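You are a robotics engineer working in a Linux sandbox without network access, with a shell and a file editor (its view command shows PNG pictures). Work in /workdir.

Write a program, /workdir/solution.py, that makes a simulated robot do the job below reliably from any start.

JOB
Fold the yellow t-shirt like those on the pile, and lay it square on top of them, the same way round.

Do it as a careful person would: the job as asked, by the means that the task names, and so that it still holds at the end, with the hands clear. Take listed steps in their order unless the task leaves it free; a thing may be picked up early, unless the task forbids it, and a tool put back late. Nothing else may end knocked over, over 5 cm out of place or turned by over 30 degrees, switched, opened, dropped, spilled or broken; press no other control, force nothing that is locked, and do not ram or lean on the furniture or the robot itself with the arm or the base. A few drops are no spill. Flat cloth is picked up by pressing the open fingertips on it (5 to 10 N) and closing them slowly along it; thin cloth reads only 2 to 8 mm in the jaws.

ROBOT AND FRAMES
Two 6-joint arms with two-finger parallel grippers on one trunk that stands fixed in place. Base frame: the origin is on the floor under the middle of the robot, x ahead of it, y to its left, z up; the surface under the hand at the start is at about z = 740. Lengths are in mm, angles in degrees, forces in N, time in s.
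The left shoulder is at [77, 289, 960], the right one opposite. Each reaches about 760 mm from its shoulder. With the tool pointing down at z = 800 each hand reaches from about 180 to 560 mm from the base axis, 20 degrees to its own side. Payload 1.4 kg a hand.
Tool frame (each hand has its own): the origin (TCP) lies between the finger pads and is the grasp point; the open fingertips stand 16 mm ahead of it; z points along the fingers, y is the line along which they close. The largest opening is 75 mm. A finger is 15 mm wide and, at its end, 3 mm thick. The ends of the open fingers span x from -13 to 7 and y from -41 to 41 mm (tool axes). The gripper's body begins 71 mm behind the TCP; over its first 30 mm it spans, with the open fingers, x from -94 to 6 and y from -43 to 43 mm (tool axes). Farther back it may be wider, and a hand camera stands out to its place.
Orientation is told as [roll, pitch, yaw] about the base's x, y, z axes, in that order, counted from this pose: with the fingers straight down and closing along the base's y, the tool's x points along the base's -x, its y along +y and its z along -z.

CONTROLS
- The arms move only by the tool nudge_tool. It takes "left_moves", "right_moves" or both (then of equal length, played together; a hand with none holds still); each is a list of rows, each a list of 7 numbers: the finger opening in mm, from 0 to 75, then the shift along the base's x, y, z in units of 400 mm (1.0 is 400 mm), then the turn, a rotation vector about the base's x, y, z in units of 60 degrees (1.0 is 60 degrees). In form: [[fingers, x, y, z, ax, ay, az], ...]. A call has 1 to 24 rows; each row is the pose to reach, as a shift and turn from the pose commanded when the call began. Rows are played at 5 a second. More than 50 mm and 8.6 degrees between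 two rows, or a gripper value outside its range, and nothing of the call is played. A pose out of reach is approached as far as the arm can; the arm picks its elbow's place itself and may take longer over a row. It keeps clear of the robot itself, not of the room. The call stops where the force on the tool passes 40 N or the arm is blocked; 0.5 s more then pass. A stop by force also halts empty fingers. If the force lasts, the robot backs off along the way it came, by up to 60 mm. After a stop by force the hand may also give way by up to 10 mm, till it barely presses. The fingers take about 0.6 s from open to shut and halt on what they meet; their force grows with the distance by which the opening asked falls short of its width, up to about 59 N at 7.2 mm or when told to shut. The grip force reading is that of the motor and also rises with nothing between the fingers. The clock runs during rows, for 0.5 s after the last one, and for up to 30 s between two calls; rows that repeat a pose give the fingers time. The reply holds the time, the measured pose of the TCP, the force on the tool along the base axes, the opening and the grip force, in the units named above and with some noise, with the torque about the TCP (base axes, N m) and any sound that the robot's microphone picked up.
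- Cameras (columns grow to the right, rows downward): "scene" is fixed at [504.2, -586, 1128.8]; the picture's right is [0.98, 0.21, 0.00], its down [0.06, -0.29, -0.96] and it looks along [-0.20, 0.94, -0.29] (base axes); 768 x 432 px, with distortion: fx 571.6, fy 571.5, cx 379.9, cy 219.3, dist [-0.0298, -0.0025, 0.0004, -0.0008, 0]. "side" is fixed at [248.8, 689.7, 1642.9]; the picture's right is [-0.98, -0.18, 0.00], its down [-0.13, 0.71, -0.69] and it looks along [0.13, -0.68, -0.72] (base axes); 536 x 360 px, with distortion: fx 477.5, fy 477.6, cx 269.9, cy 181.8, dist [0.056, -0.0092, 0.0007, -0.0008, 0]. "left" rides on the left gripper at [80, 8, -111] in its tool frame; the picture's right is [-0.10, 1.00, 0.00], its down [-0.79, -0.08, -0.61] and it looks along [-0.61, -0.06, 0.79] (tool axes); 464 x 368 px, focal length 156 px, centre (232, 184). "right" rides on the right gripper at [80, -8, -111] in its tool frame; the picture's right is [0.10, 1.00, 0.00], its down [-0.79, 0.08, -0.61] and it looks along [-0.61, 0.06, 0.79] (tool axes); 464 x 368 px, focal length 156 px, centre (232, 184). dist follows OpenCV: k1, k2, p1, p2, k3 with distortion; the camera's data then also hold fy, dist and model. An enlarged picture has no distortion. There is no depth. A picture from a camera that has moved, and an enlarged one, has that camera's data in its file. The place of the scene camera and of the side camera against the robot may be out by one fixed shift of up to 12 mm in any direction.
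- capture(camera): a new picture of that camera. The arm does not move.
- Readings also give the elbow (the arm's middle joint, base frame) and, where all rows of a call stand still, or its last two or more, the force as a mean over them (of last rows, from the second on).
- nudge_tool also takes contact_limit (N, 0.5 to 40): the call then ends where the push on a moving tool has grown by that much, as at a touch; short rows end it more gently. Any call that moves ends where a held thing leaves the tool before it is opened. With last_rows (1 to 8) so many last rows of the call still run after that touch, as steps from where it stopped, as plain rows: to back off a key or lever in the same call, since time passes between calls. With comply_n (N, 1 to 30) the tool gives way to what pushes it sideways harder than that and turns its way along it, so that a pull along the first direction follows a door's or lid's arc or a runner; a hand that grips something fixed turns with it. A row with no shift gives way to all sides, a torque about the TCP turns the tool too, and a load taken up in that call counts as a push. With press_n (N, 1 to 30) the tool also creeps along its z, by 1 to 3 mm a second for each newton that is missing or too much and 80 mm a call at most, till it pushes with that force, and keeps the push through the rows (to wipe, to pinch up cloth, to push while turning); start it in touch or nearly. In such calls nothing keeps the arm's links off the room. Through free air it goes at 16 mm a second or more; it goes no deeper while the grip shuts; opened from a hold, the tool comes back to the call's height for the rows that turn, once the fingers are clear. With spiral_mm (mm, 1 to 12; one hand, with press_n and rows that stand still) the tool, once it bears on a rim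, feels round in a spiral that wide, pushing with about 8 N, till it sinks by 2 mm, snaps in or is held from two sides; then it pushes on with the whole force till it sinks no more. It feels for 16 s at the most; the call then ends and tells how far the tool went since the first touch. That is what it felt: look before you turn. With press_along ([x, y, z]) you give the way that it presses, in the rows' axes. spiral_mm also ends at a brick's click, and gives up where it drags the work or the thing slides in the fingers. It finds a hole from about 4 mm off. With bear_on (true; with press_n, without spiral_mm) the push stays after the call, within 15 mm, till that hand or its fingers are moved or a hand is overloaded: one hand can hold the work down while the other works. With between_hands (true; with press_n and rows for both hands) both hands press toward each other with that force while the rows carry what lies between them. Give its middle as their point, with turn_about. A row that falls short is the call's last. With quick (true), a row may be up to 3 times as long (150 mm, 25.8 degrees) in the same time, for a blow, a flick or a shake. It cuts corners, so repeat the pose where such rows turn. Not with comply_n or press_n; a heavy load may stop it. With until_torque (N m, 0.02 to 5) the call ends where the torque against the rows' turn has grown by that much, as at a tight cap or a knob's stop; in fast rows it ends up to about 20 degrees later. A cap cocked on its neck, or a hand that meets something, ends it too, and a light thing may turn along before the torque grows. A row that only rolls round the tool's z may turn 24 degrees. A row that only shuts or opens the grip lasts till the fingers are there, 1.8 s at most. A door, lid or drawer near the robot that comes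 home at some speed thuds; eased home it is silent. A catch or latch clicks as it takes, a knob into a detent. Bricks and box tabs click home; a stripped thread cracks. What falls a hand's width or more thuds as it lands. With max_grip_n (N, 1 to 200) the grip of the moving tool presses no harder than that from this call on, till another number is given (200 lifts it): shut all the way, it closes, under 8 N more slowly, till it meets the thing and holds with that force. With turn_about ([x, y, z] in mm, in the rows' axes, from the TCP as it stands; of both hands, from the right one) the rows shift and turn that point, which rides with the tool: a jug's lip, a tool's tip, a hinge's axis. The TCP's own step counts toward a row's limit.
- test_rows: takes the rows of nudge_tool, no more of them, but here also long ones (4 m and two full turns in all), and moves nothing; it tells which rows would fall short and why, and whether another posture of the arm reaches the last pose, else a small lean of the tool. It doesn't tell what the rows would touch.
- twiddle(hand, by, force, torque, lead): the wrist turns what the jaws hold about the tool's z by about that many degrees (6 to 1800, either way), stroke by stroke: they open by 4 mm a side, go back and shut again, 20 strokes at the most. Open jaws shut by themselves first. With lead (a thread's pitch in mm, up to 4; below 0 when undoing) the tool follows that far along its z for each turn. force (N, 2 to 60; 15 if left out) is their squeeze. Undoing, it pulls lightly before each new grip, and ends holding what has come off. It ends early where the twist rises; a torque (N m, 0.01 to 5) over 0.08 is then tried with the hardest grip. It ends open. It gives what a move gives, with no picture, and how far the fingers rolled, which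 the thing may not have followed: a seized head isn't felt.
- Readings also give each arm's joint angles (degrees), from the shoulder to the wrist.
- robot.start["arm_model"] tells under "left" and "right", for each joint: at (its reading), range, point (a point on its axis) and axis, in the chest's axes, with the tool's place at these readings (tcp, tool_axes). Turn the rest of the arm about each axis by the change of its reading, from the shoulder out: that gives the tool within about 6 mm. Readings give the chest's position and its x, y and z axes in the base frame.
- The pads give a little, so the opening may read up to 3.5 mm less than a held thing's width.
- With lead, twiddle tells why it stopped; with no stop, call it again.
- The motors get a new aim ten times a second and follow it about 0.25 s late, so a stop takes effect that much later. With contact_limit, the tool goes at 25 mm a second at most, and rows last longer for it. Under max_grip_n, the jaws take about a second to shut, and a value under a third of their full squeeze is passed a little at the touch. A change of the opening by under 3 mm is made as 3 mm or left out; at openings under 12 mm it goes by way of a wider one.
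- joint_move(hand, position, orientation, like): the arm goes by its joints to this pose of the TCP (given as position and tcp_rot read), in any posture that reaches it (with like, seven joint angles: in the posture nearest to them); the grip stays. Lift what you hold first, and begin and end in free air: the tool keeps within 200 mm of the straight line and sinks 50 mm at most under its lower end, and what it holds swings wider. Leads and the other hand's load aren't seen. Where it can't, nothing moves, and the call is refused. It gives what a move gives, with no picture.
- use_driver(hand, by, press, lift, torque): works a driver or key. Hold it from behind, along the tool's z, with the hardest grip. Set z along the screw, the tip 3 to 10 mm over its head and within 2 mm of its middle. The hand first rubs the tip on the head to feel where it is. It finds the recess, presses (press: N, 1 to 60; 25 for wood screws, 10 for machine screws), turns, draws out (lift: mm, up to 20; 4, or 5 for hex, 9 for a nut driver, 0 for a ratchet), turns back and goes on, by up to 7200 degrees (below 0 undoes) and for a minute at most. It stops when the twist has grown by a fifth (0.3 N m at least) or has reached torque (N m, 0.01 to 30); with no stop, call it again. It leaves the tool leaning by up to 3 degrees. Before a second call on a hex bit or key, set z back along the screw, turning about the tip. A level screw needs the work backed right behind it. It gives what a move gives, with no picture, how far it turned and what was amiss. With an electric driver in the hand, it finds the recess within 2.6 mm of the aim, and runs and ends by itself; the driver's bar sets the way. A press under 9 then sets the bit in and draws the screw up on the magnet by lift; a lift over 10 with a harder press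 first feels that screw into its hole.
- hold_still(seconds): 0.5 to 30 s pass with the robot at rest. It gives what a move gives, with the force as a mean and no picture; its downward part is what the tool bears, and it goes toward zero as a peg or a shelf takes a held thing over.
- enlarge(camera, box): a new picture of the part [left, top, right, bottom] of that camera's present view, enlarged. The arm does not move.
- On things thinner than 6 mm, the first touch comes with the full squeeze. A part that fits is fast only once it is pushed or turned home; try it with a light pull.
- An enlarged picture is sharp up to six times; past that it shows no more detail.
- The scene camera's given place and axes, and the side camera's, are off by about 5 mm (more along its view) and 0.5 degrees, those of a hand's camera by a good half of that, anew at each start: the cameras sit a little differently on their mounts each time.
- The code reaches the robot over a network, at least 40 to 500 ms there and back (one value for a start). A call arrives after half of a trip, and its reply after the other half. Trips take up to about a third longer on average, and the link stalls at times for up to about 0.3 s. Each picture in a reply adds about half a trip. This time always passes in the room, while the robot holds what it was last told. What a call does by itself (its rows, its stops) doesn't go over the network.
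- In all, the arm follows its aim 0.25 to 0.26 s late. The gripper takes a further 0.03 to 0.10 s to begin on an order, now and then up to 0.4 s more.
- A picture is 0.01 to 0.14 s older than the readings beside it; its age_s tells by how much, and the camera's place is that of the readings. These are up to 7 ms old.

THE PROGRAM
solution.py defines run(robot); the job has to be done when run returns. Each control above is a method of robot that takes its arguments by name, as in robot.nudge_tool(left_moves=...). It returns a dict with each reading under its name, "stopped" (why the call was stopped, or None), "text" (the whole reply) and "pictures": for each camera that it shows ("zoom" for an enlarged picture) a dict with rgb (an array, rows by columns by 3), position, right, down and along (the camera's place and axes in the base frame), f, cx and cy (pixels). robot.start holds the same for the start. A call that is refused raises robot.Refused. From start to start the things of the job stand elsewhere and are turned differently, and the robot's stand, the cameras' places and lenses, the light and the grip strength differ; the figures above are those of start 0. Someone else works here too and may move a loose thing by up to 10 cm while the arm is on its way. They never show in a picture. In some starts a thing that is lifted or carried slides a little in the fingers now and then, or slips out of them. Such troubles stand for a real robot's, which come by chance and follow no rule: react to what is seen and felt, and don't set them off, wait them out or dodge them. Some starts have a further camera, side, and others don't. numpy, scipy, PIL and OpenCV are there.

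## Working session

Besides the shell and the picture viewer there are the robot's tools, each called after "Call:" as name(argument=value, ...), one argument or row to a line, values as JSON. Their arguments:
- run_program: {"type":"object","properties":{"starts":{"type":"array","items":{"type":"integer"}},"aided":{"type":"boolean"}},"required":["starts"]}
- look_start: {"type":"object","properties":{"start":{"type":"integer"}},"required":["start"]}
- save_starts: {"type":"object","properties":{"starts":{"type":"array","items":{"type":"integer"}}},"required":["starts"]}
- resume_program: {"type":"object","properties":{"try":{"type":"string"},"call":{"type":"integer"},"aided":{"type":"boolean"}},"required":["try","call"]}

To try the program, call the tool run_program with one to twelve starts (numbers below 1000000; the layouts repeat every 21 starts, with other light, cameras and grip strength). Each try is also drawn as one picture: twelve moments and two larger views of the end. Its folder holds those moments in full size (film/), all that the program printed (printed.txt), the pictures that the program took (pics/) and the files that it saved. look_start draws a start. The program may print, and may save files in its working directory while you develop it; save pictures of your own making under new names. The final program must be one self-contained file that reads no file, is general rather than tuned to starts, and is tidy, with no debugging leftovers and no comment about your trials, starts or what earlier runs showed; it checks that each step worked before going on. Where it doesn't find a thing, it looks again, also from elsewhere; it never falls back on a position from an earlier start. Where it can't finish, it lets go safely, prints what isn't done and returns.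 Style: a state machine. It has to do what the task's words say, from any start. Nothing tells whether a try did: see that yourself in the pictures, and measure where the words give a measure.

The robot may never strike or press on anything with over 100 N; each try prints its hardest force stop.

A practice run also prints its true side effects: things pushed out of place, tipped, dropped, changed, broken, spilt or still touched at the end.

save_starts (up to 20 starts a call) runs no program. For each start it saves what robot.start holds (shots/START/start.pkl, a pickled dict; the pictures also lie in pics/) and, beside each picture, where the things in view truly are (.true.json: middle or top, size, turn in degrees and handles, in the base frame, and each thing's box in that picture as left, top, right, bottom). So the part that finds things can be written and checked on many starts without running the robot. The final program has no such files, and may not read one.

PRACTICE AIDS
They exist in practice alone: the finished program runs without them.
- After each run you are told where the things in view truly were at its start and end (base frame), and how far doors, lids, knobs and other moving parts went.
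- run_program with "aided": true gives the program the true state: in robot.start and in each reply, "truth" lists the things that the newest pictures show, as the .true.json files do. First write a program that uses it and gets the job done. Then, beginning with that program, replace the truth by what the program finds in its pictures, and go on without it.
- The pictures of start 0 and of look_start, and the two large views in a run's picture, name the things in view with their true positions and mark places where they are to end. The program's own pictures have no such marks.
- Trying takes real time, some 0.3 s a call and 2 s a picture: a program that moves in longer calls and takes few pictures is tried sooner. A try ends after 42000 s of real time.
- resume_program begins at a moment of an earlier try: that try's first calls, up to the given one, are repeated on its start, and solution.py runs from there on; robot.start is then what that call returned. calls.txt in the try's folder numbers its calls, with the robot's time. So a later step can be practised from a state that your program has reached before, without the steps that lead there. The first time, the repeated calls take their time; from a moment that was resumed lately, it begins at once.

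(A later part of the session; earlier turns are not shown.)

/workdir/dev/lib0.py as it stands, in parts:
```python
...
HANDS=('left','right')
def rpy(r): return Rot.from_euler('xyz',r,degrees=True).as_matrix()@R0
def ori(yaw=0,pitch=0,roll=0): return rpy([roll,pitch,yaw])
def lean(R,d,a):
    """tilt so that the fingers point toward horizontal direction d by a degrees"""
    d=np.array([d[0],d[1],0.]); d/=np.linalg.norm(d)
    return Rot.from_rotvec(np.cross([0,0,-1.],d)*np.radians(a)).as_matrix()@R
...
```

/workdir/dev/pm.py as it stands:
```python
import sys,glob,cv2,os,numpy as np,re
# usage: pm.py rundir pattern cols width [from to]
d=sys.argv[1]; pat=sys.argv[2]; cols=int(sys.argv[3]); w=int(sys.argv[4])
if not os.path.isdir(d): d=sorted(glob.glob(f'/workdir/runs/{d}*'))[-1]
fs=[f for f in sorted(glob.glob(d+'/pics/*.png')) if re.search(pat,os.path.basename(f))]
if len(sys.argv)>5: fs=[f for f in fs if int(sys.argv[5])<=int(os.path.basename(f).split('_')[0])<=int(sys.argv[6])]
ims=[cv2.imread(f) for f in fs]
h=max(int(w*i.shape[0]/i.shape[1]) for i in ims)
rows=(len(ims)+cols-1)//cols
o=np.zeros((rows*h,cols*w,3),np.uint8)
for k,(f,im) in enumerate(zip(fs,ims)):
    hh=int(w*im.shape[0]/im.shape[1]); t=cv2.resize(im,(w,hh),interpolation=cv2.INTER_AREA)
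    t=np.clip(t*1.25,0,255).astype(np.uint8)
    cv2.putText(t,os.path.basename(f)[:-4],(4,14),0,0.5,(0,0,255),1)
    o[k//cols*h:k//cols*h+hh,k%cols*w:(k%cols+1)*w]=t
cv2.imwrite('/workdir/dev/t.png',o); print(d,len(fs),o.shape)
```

View /workdir/dev/t.png

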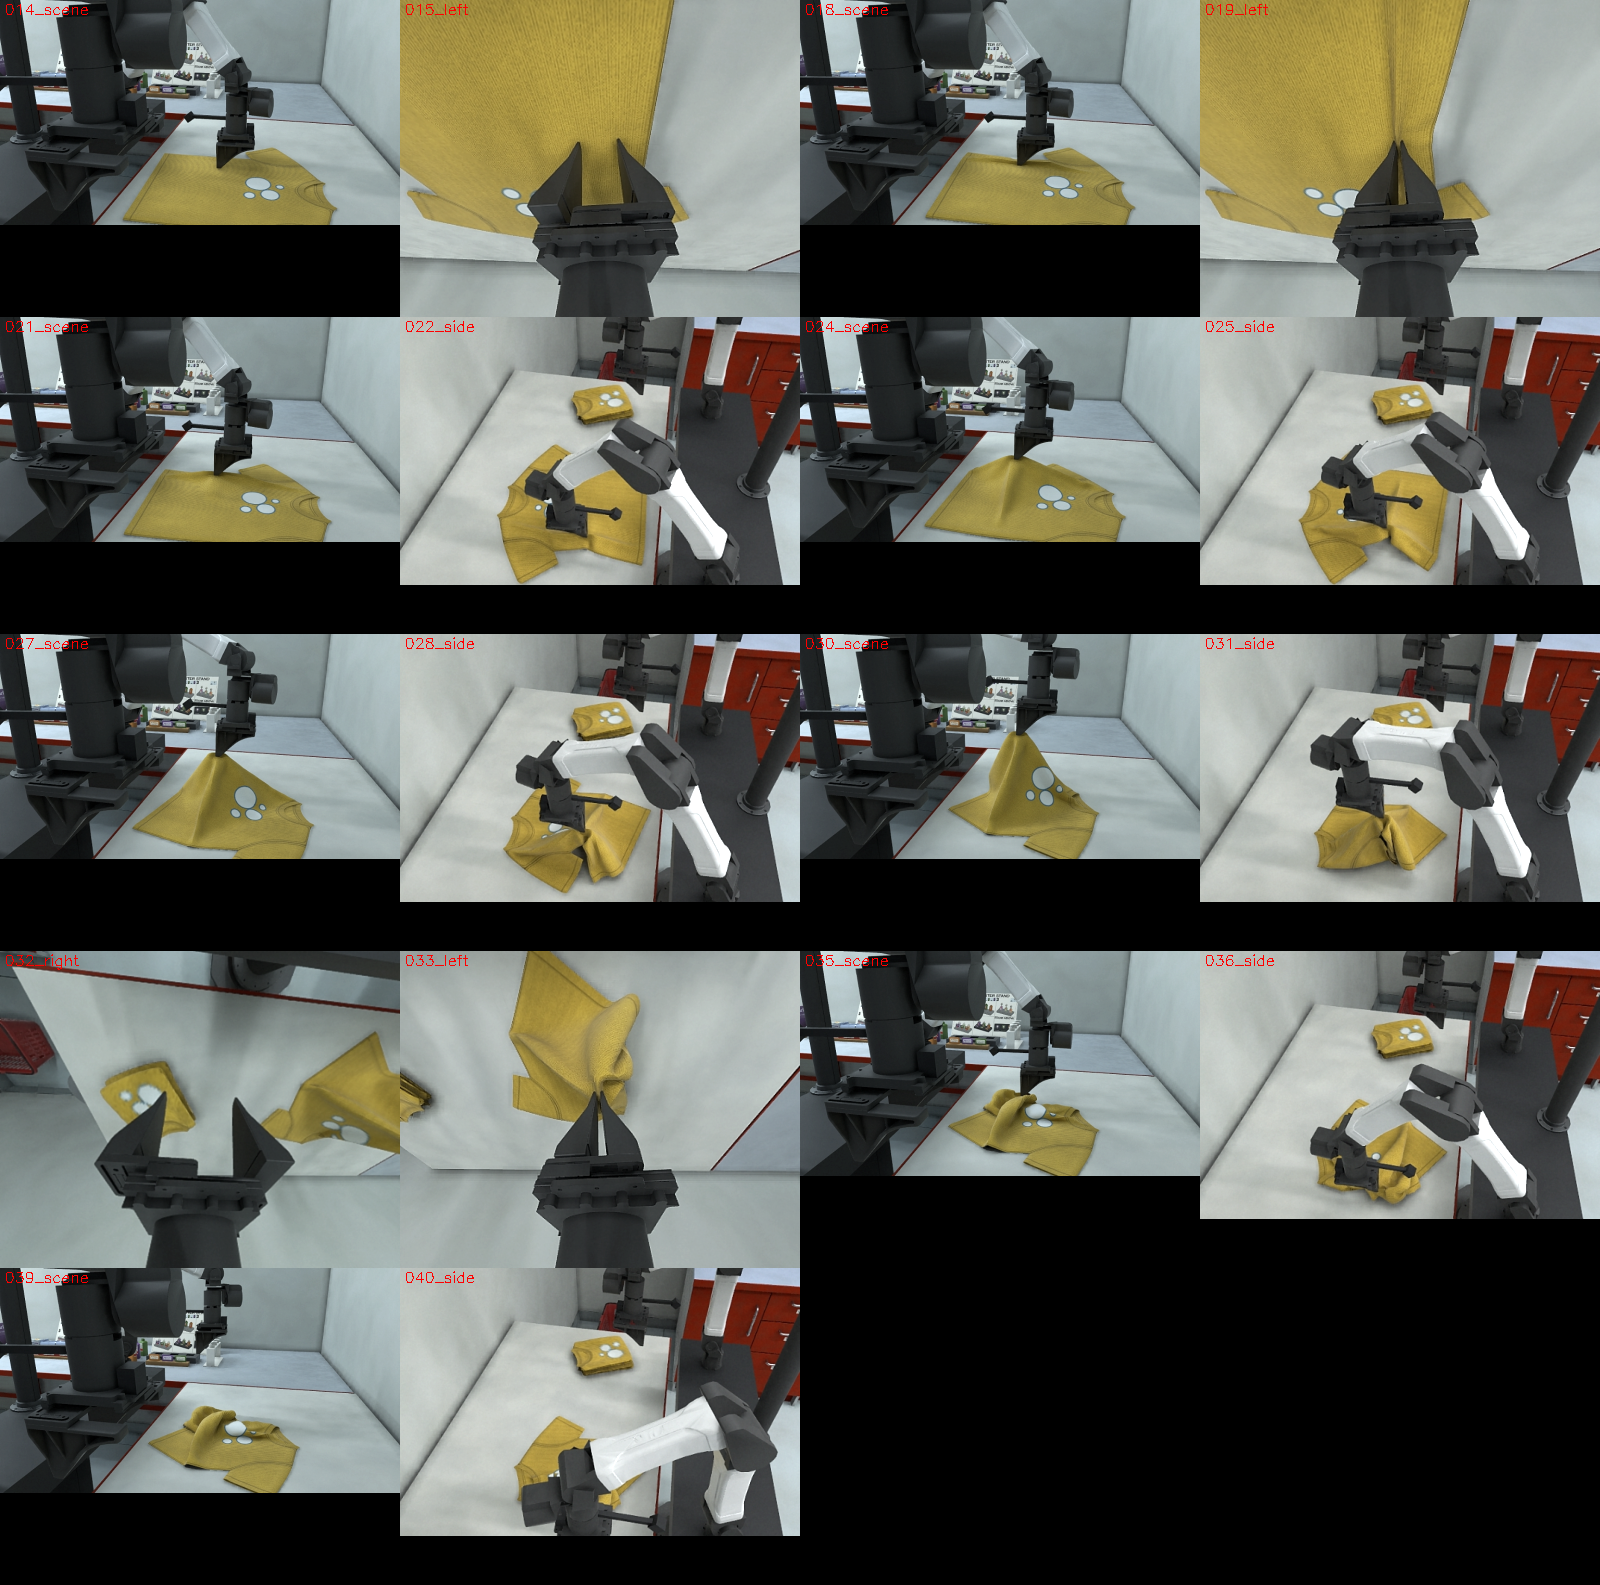

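```bash
cd /workdir; ls -l --time-style=full-iso runs/005_start0/pics/*.png runs/005_start0/*.* | awk '{print $7,$9}' | sed 's/\.[0-9]* / /'; cat runs/005_start0/calls.txt | tr '\n' ';'
```

```text
00:00:00 runs/005_start0/calls.txt
00:00:00 runs/005_start0/film.png
00:00:00 runs/005_start0/pics/000_left.png
00:00:00 runs/005_start0/pics/000_right.png
00:00:00 runs/005_start0/pics/000_scene.png
00:00:00 runs/005_start0/pics/000_side.png
00:00:00 runs/005_start0/pics/014_scene.png
00:00:00 runs/005_start0/pics/015_left.png
00:00:00 runs/005_start0/pics/018_scene.png
00:00:00 runs/005_start0/pics/019_left.png
00:00:00 runs/005_start0/pics/021_scene.png
00:00:00 runs/005_start0/pics/022_side.png
00:00:00 runs/005_start0/pics/024_scene.png
00:00:00 runs/005_start0/pics/025_side.png
00:00:00 runs/005_start0/pics/027_scene.png
00:00:00 runs/005_start0/pics/028_side.png
00:00:00 runs/005_start0/pics/030_scene.png
00:00:00 runs/005_start0/pics/031_side.png
00:00:00 runs/005_start0/pics/032_right.png
00:00:00 runs/005_start0/pics/033_left.png
00:00:00 runs/005_start0/pics/035_scene.png
00:00:00 runs/005_start0/pics/036_side.png
00:00:00 runs/005_start0/pics/039_scene.png
00:00:00 runs/005_start0/pics/040_side.png
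21:26:45 runs/005_start0/printed.txt
21:17:10 runs/005_start0/solution.py
1 1.7 s nudge_tool;2 3.0 s nudge_tool;3 4.4 s nudge_tool;4 5.7 s nudge_tool;5 7.0 s nudge_tool;6 8.4 s nudge_tool;7 9.7 s nudge_tool;8 11.1 s nudge_tool;9 12.4 s nudge_tool;10 13.7 s nudge_tool;11 15.1 s nudge_tool;12 15.3 s capture;13 15.6 s capture;14 24.1 s nudge_tool;15 24.3 s capture;16 24.6 s capture;17 26.6 s nudge_tool;18 26.9 s capture;19 27.2 s capture;20 29.3 s nudge_tool;21 29.5 s capture;22 29.8 s capture;23 31.9 s nudge_tool;24 32.1 s capture;25 32.4 s capture;26 34.5 s nudge_tool;27 34.7 s capture;28 35.0 s capture;29 35.3 s capture;30 35.6 s capture;31 39.0 s nudge_tool;32 39.3 s capture;33 39.6 s capture;34 41.6 s nudge_tool;35 44.2 s nudge_tool;36 44.4 s capture;37 44.7 s capture;
```

```bash
cd /workdir; python3 dev/pm.py 005 '019|027|030|033|039|031' 2 768
```

```text
/workdir/runs/005_start0 6 (1827, 1536, 3)
```

View /workdir/dev/t.png

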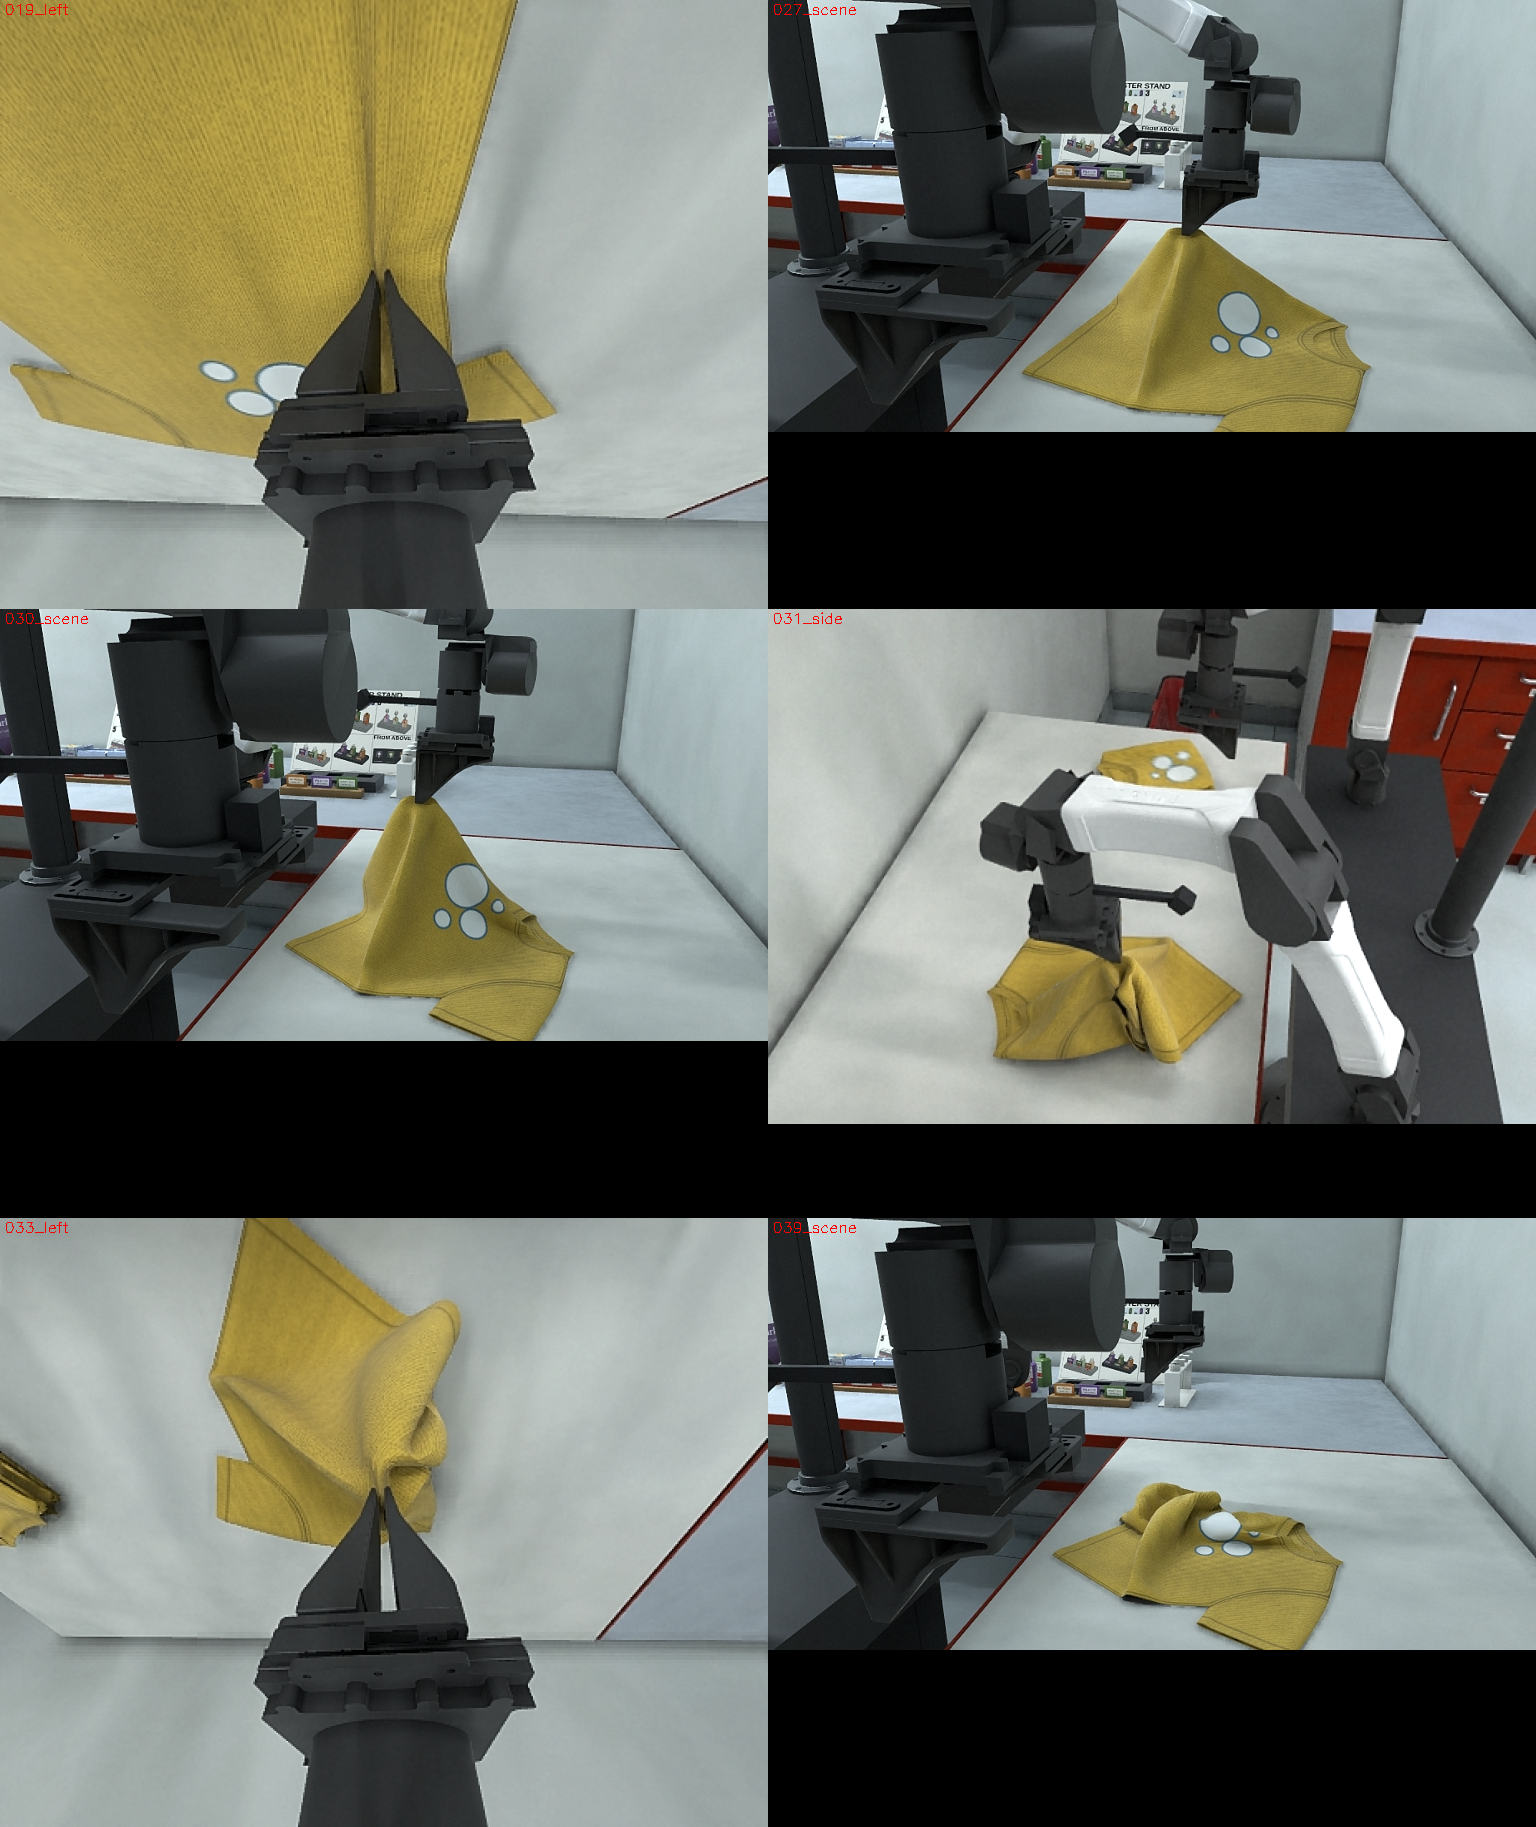

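```bash
cd /workdir; cat > dev/geo.py <<'E'
import numpy as np,cv2,json,pickle,glob
def load(f):
    c=json.load(open(f[:-4]+'.json')); c={k:(np.array(v) if isinstance(v,list) else v) for k,v in c.items()}
    c['rgb']=cv2.imread(f)[:,:,::-1].copy(); return c
def project(c,P):
    d=np.asarray(P,float)-c['position']
    z=d@c['along']; x=d@c['right']/z; y=d@c['down']/z
    if 'dist' in c:
        k1,k2,p1,p2,k3=c['dist']; r2=x*x+y*y; s=1+k1*r2+k2*r2**2+k3*r2**3
        x,y=x*s+2*p1*x*y+p2*(r2+2*x*x), y*s+p1*(r2+2*y*y)+2*p2*x*y
        z=np.where(r2<1.2,z,-1)
    u=np.stack([c['f']*x+c['cx'],c.get('fy',c['f'])*y+c['cy']],-1)
    u[z<=0]=-1e4
    return u
def rect(c,z=742,x0=50,x1=950,y0=-750,y1=650,res=2.):
    X,Y=np.meshgrid(np.arange(x1,x0,-res),np.arange(y1,y0,-res),indexing='ij')
    u=project(c,np.stack([X,Y,np.full_like(X,z)],-1)).astype(np.float32)-0.5
    o=cv2.remap(c['rgb'],u[...,0],u[...,1],cv2.INTER_LINEAR)[:,:,::-1].copy()
    return o
def grid(o,x0=50,x1=950,y0=-750,y1=650,res=2.,step=100):
    for x in range(int(np.ceil(x0/step)*step),x1,step):
        r=int((x1-x)/res); o[r,::3]=(255,255,0); cv2.putText(o,str(x),(0,r),0,0.35,(255,255,0),1)
    for y in range(int(np.ceil(y0/step)*step),y1,step):
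        r=int((y1-y)/res); o[::3,r]=(255,255,0); cv2.putText(o,str(y),(r,10),0,0.35,(255,255,0),1)
    return o
E
python3 - <<'E'
import sys; sys.path.insert(0,'dev')
from geo import *
c=load('runs/004_start0/pics/004_zoom.png')
h=np.array([[229,225],[247,-107]],float); o=h.mean(0); u=np.array([672,82])-o; print(np.linalg.norm(u)); u/=np.linalg.norm(u); v=np.array([-u[1],u[0]])
for p in ([597,-175],[571,329],[229,225],[247,-107],[469,71]): print((p-o)@u,(p-o)@v)
res=.6
A,B=np.meshgrid(np.arange(500,-40,-res),np.arange(300,-300,-res),indexing='ij')
P=o+A[...,None]*u+B[...,None]*v
uv=project(c,np.concatenate([P,np.full(A.shape+(1,),743.)],-1)).astype(np.float32)-.5
im=cv2.remap(c['rgb'],uv[...,0],uv[...,1],cv2.INTER_CUBIC)[:,:,::-1].copy()
cv2.imwrite('dev/t.png',grid(im,-40,500,-300,300,res,50))
ims=[]
for i,cam in ((0,'side'),(7,'side'),(14,'scene'),(1,'scene')):
    s=pickle.load(open(f'shots/{i}/start.pkl','rb'))
    ims.append(grid(rect(s['pictures'][cam],740,0,1000,-850,750),0,1000,-850,750))
cv2.imwrite('dev/t2.png',np.vstack([np.hstack(ims[:2]),np.hstack(ims[2:])]))
E
```

```text
434.60901969471365
346.1133873973984 -252.6707799970119
346.82207034239656 251.99891175045522
-0.2024808414280366 166.2436735683763
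0.2024808414280366 -166.2436735683763
231.31135214500654 -0.24159645852208955Traceback (most recent call last):
  File "<stdin>", line 11, in <module>
  File "/workdir/dev/geo.py", line 24, in grid
    r=int((y1-y)/res); o[::3,r]=(255,255,0); cv2.putText(o,str(y),(r,10),0,0.35,(255,255,0),1)
                       ~^^^^^^^
IndexError: index 1000 is out of bounds for axis 1 with size 1000
```

View /workdir/dev/t.png

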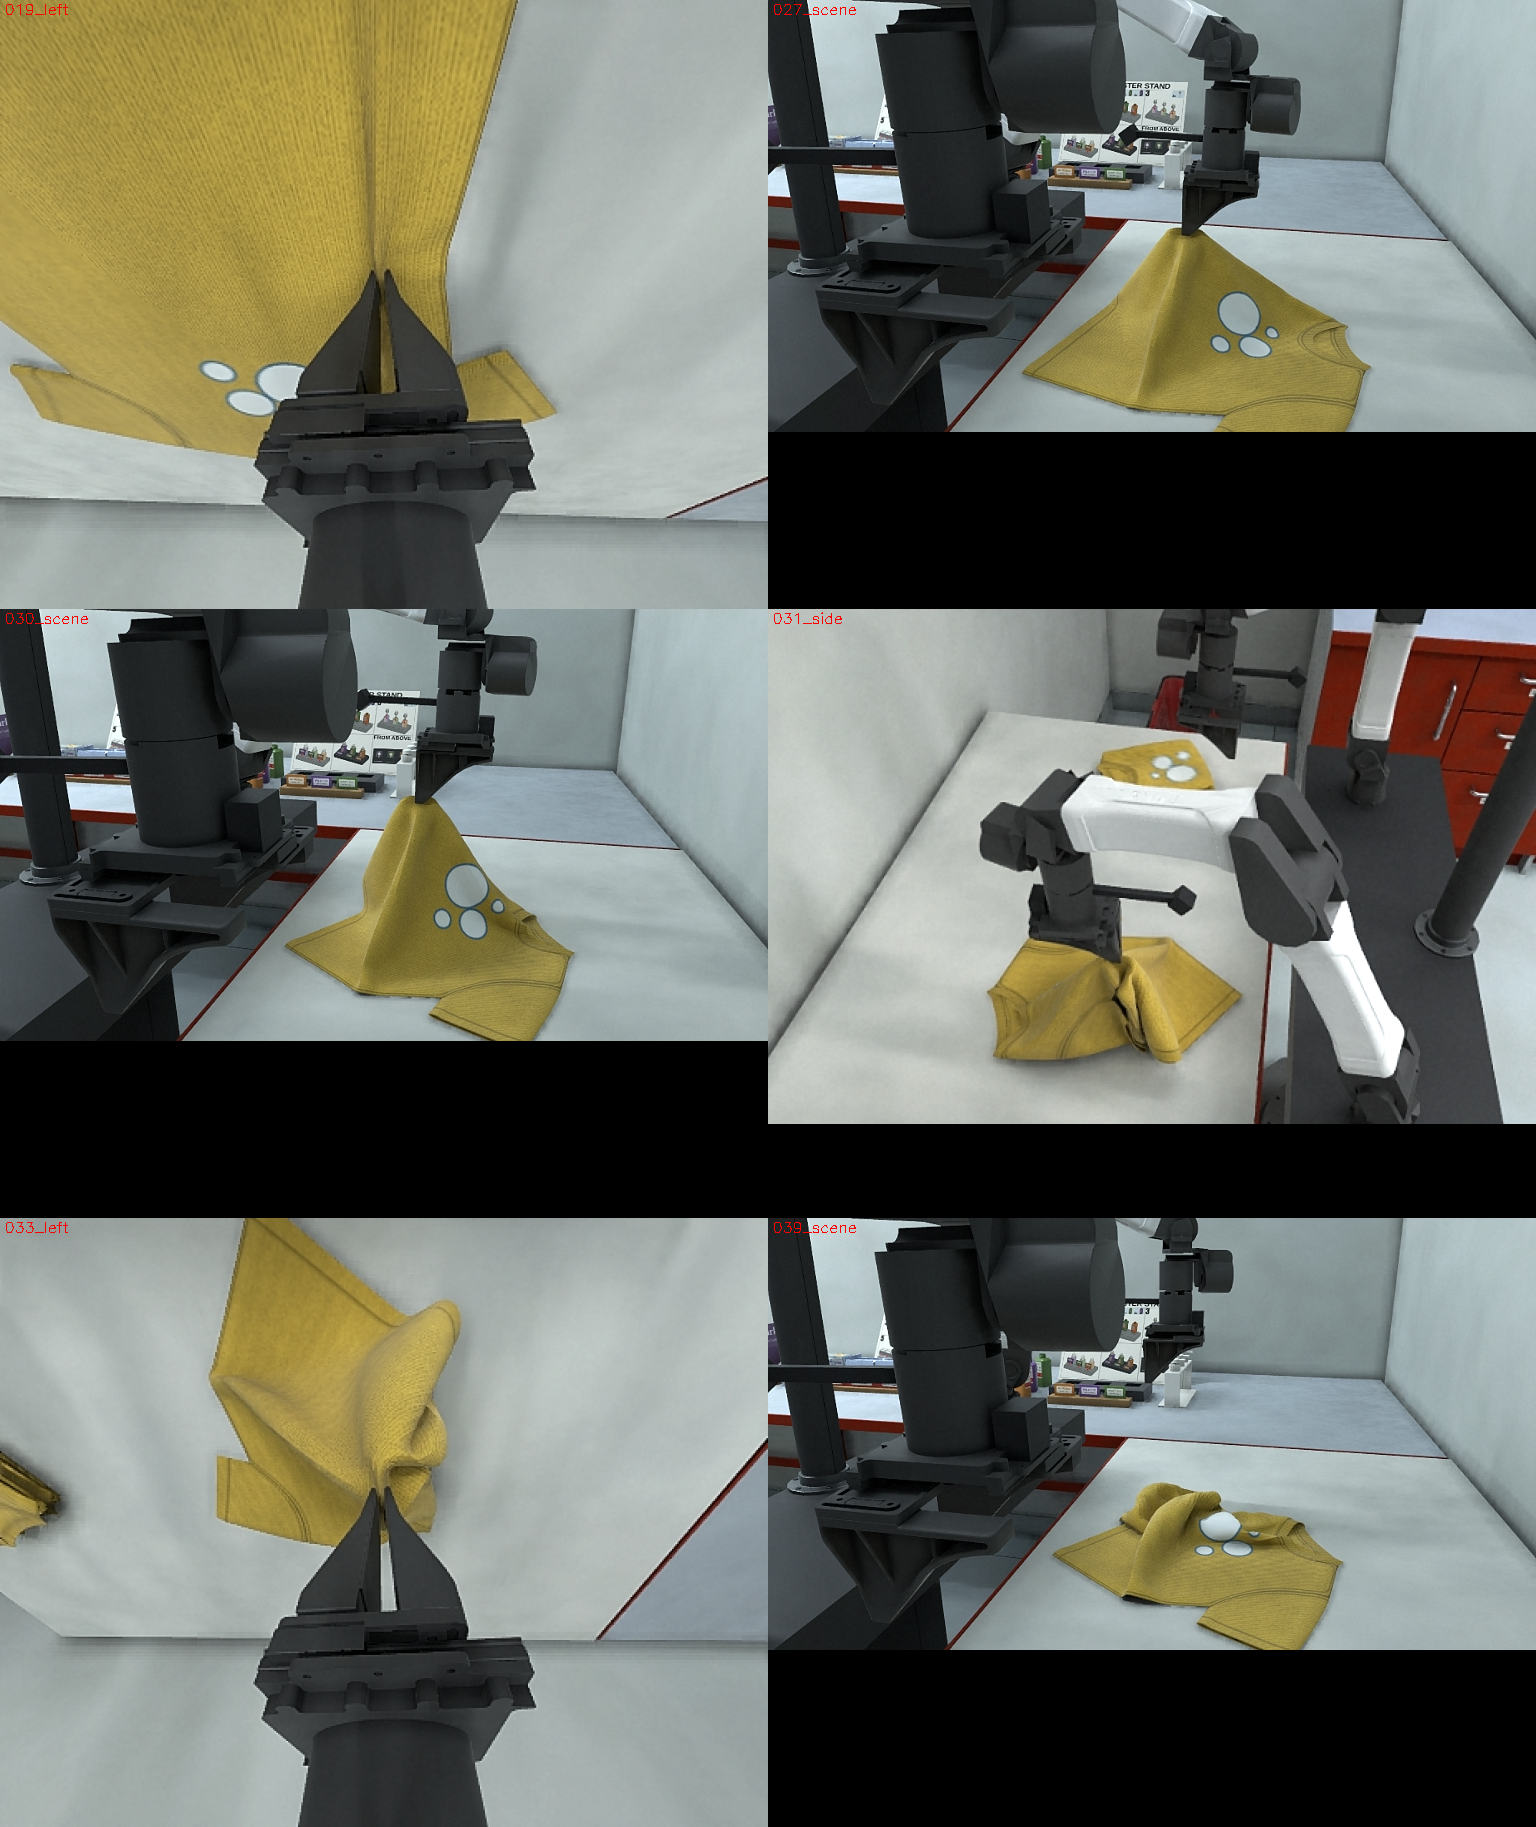

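View /workdir/dev/t2.png

```text
The path /workdir/dev/t2.png does not exist. Please provide a valid path.
```

```bash
cd /workdir; sed -i 's/int(np.ceil(x0\/step)\*step)/int(np.ceil((x0+3)\/step)*step)/; s/int(np.ceil(y0\/step)\*step)/int(np.ceil((y0+3)\/step)*step)/' dev/geo.py
python3 - <<'E'
import sys; sys.path.insert(0,'dev')
from geo import *
c=load('runs/004_start0/pics/004_zoom.png')
h=np.array([[229,225],[247,-107]],float); o=h.mean(0); u=np.array([672,82])-o; u/=np.linalg.norm(u); v=np.array([-u[1],u[0]])
res=.6
A,B=np.meshgrid(np.arange(500,-40,-res),np.arange(300,-300,-res),indexing='ij')
P=o+A[...,None]*u+B[...,None]*v
uv=project(c,np.concatenate([P,np.full(A.shape+(1,),743.)],-1)).astype(np.float32)-.5
im=cv2.remap(c['rgb'],uv[...,0],uv[...,1],cv2.INTER_CUBIC)[:,:,::-1].copy()
cv2.imwrite('dev/t.png',grid(im,-40,500,-300,300,res,50))
ims=[]
for i,cam in ((0,'side'),(7,'side'),(14,'scene'),(1,'scene')):
    s=pickle.load(open(f'shots/{i}/start.pkl','rb'))
    ims.append(grid(rect(s['pictures'][cam],740,0,1000,-850,750,2.5),0,1000,-850,750,2.5))
cv2.imwrite('dev/t2.png',np.vstack([np.hstack(ims[:2]),np.hstack(ims[2:])]))
E
```

```text
(no output)
```

View /workdir/dev/t.png

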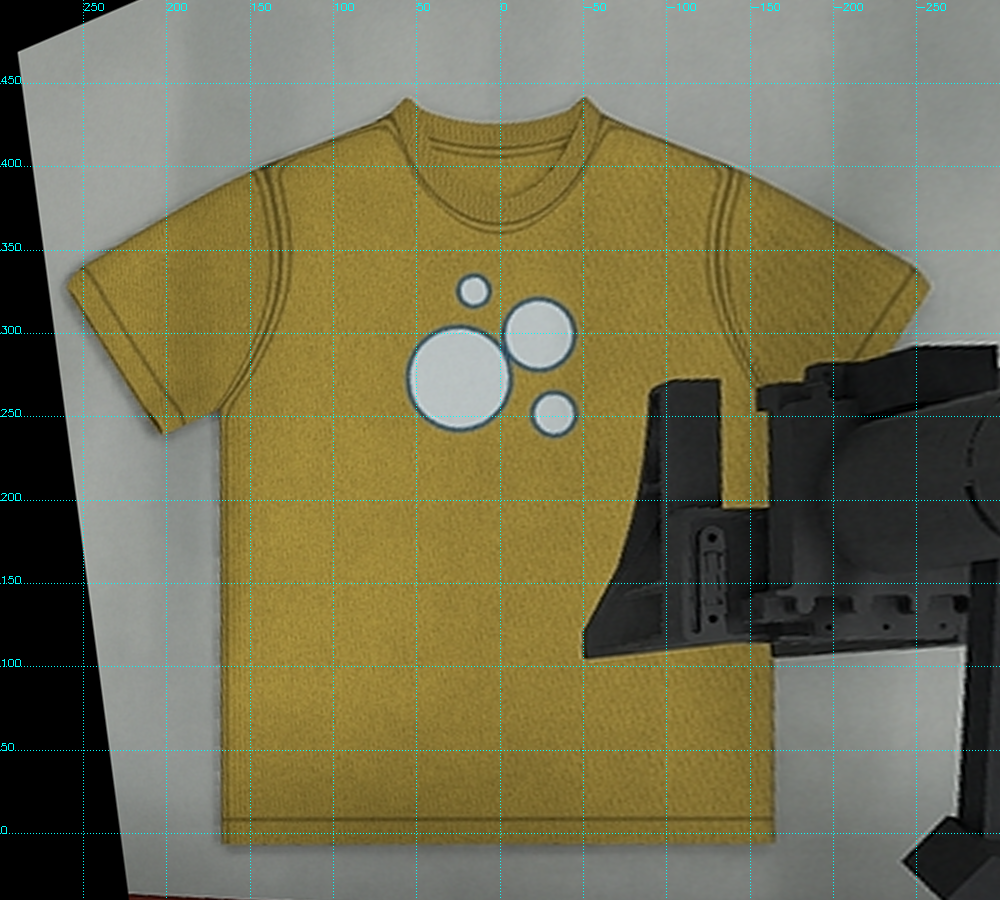

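View /workdir/dev/t2.png

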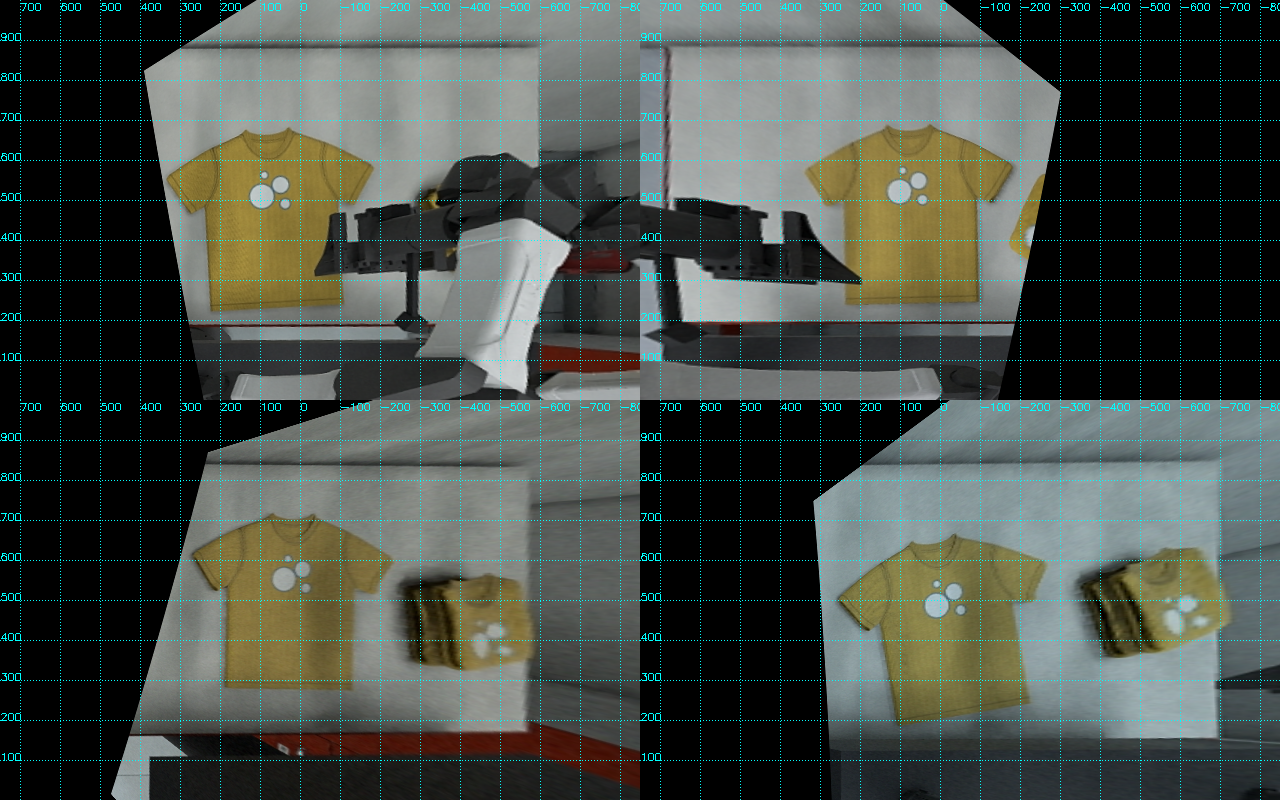

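```bash
cd /workdir; cat > dev/kin.py <<'E'
def ik(hand,p,R):
    """joint angles (6) and the elbow's bend, or None"""
    sg=1 if hand=='left' else -1
    W=np.asarray(p,float)-166.3*R[:,2]-44*R[:,0]-np.array([60,300*sg,960.])
    az=np.arctan2(W[1],W[0]); rad=np.array([np.cos(az),np.sin(az),0]); t=np.array([-rad[1],rad[0],0])
    z=R[:,2]; beta=np.arcsin(np.clip(z@t,-1,1)); down=np.arctan2(-z[2],z@rad)
    n=rad*np.cos(down)+np.array([0,0,-np.sin(down)])
    r=W@rad-74*np.cos(down)-20; h=W[2]+74*np.sin(down)
    c=(r*r+h*h-264**2-252.2**2)/(2*264*252.2)
    if abs(c)>1: return None
    bend=np.arccos(c); el=np.arctan2(h,r)+np.arctan2(252.2*np.sin(bend),264+252.2*np.cos(bend))
    q2=90-np.degrees(el); q4=np.degrees(bend)+13.75; q5=np.degrees(down)+90-q2-q4
    fwd=np.cross(n,t); 
    if fwd@(rad*np.sin(down)+np.array([0,0,np.cos(down)]))<0: fwd=-fwd
    side=np.cross(fwd,z)
    roll=np.degrees(np.arctan2(-R[:,0]@side,-R[:,0]@fwd))
    return np.array([np.degrees(az),q2,q4,q5,np.degrees(beta),roll])
def margin(hand,p,R):
    q=ik(hand,p,R)
    if q is None: return -99.
    return min(118-q[1],q[1]+88,q[2]-13.75-20,175-q[2],88-abs(q[3]),88-abs(q[4]),118-abs(q[5]))
E
python3 - <<'E'
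exec(open('dev/lib0.py').read()); exec(open('dev/kin.py').read())
for i in (0,1,2):
    s=pickle.load(open(f'shots/{i}/start.pkl','rb'))
    for h in HANDS: print(ik(h,s[h+'_position'],rpy(s[h+'_tcp_rot'])),s[h+'_joint angles'])
print('max radial reach (margin>=2) by z and pitch, tool facing outward; then tool yawed 90 with outward lean')
for z in (757,850,950,1050,1110,1200):
    o=[]
    for yaw in (0,90):
      for t in (0,10,20,30,40,50,60,80):
        R=lean(ori(yaw),(1,0),t); ok=[r for r in range(100,800,5) if margin('left',[60+r,300,z],R)>=2]
        o.append(f'{t}:{ok[0]}-{ok[-1]}' if ok else f'{t}:--')
      o.append('|')
    print(z,' '.join(o))
E
python3 - <<'E'
import sys; sys.path.insert(0,'/workdir/dev')
from geo import *
# crossbar: rectify at several heights to compare two views
ims=[]
for z in (860,890):
  row=[]
  for i,cam in ((0,'side'),(1,'scene'),(5,'side'),(1,'side')):
    s=pickle.load(open(f'/workdir/shots/{i}/start.pkl','rb'))
    row.append(grid(np.clip(rect(s['pictures'][cam],z,-150,300,-500,500,2.5)*2.,0,255).astype(np.uint8),-150,300,-500,500,2.5))
  ims.append(np.hstack(row))
cv2.imwrite('/workdir/dev/t2.png',np.vstack(ims))
E
```

```text
[-31.9  16.5  83.   80.   -0.9  30.8] [31.9, 16.3, 0.0, 83.2, 79.9, 89.0, 30.8]
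[ 34.9  21.9  84.9  72.9  -0.4 -33.8] [34.9, 21.9, 0.0, 84.9, 72.9, 90.5, 33.8]
[-45.6  19.4  87.9  72.   -0.9  44.8] [45.6, 19.3, 0.0, 88.0, 71.9, 89.1, 44.8]
[ 12.7   9.6  84.5  85.8  -0.1 -12.4] [12.7, 9.6, 0.0, 84.5, 85.7, 90.2, 12.4]
[-19.9  19.1  88.9  71.8   0.1  19.5] [19.9, 19.1, 0.0, 88.9, 71.8, 90.1, 19.5]
[ 30.9  14.9  89.8  75.1   0.7 -30.1] [30.9, 14.9, 0.0, 89.8, 75.2, 89.3, 30.1]
max radial reach (margin>=2) by z and pitch, tool facing outward; then tool yawed 90 with outward lean
757 0:100-480 10:105-520 20:150-565 30:195-605 40:235-645 50:270-680 60:325-710 80:515-740 | 0:100-520 10:140-565 20:185-605 30:230-645 40:260-675 50:290-705 60:100-725 80:100-735 |
850 0:100-465 10:100-505 20:100-550 30:100-590 40:120-635 50:230-675 60:290-710 80:425-755 | 0:100-505 10:100-550 20:100-590 30:100-635 40:100-670 50:280-705 60:100-730 80:100-755 |
950 0:100-410 10:100-465 20:100-510 30:100-555 40:100-605 50:110-650 60:160-690 80:310-750 | 0:100-450 10:100-510 20:100-555 30:100-600 40:110-645 50:130-685 60:140-720 80:145-760 |
1050 0:-- 10:170-340 20:115-440 30:100-490 40:100-545 50:100-595 60:125-645 80:185-720 | 0:-- 10:190-400 20:140-495 30:130-545 40:135-595 50:145-645 60:155-685 80:165-740 |
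1110 0:-- 10:-- 20:-- 30:150-435 40:105-490 50:100-550 60:125-605 80:160-695 | 0:-- 10:-- 20:245-395 30:170-495 40:150-550 50:150-605 60:160-650 80:170-720 |
1200 0:-- 10:-- 20:-- 30:-- 40:260-350 50:145-445 60:125-515 80:160-635 | 0:-- 10:-- 20:-- 30:-- 40:225-445 50:175-515 60:170-580 80:170-675 |
```

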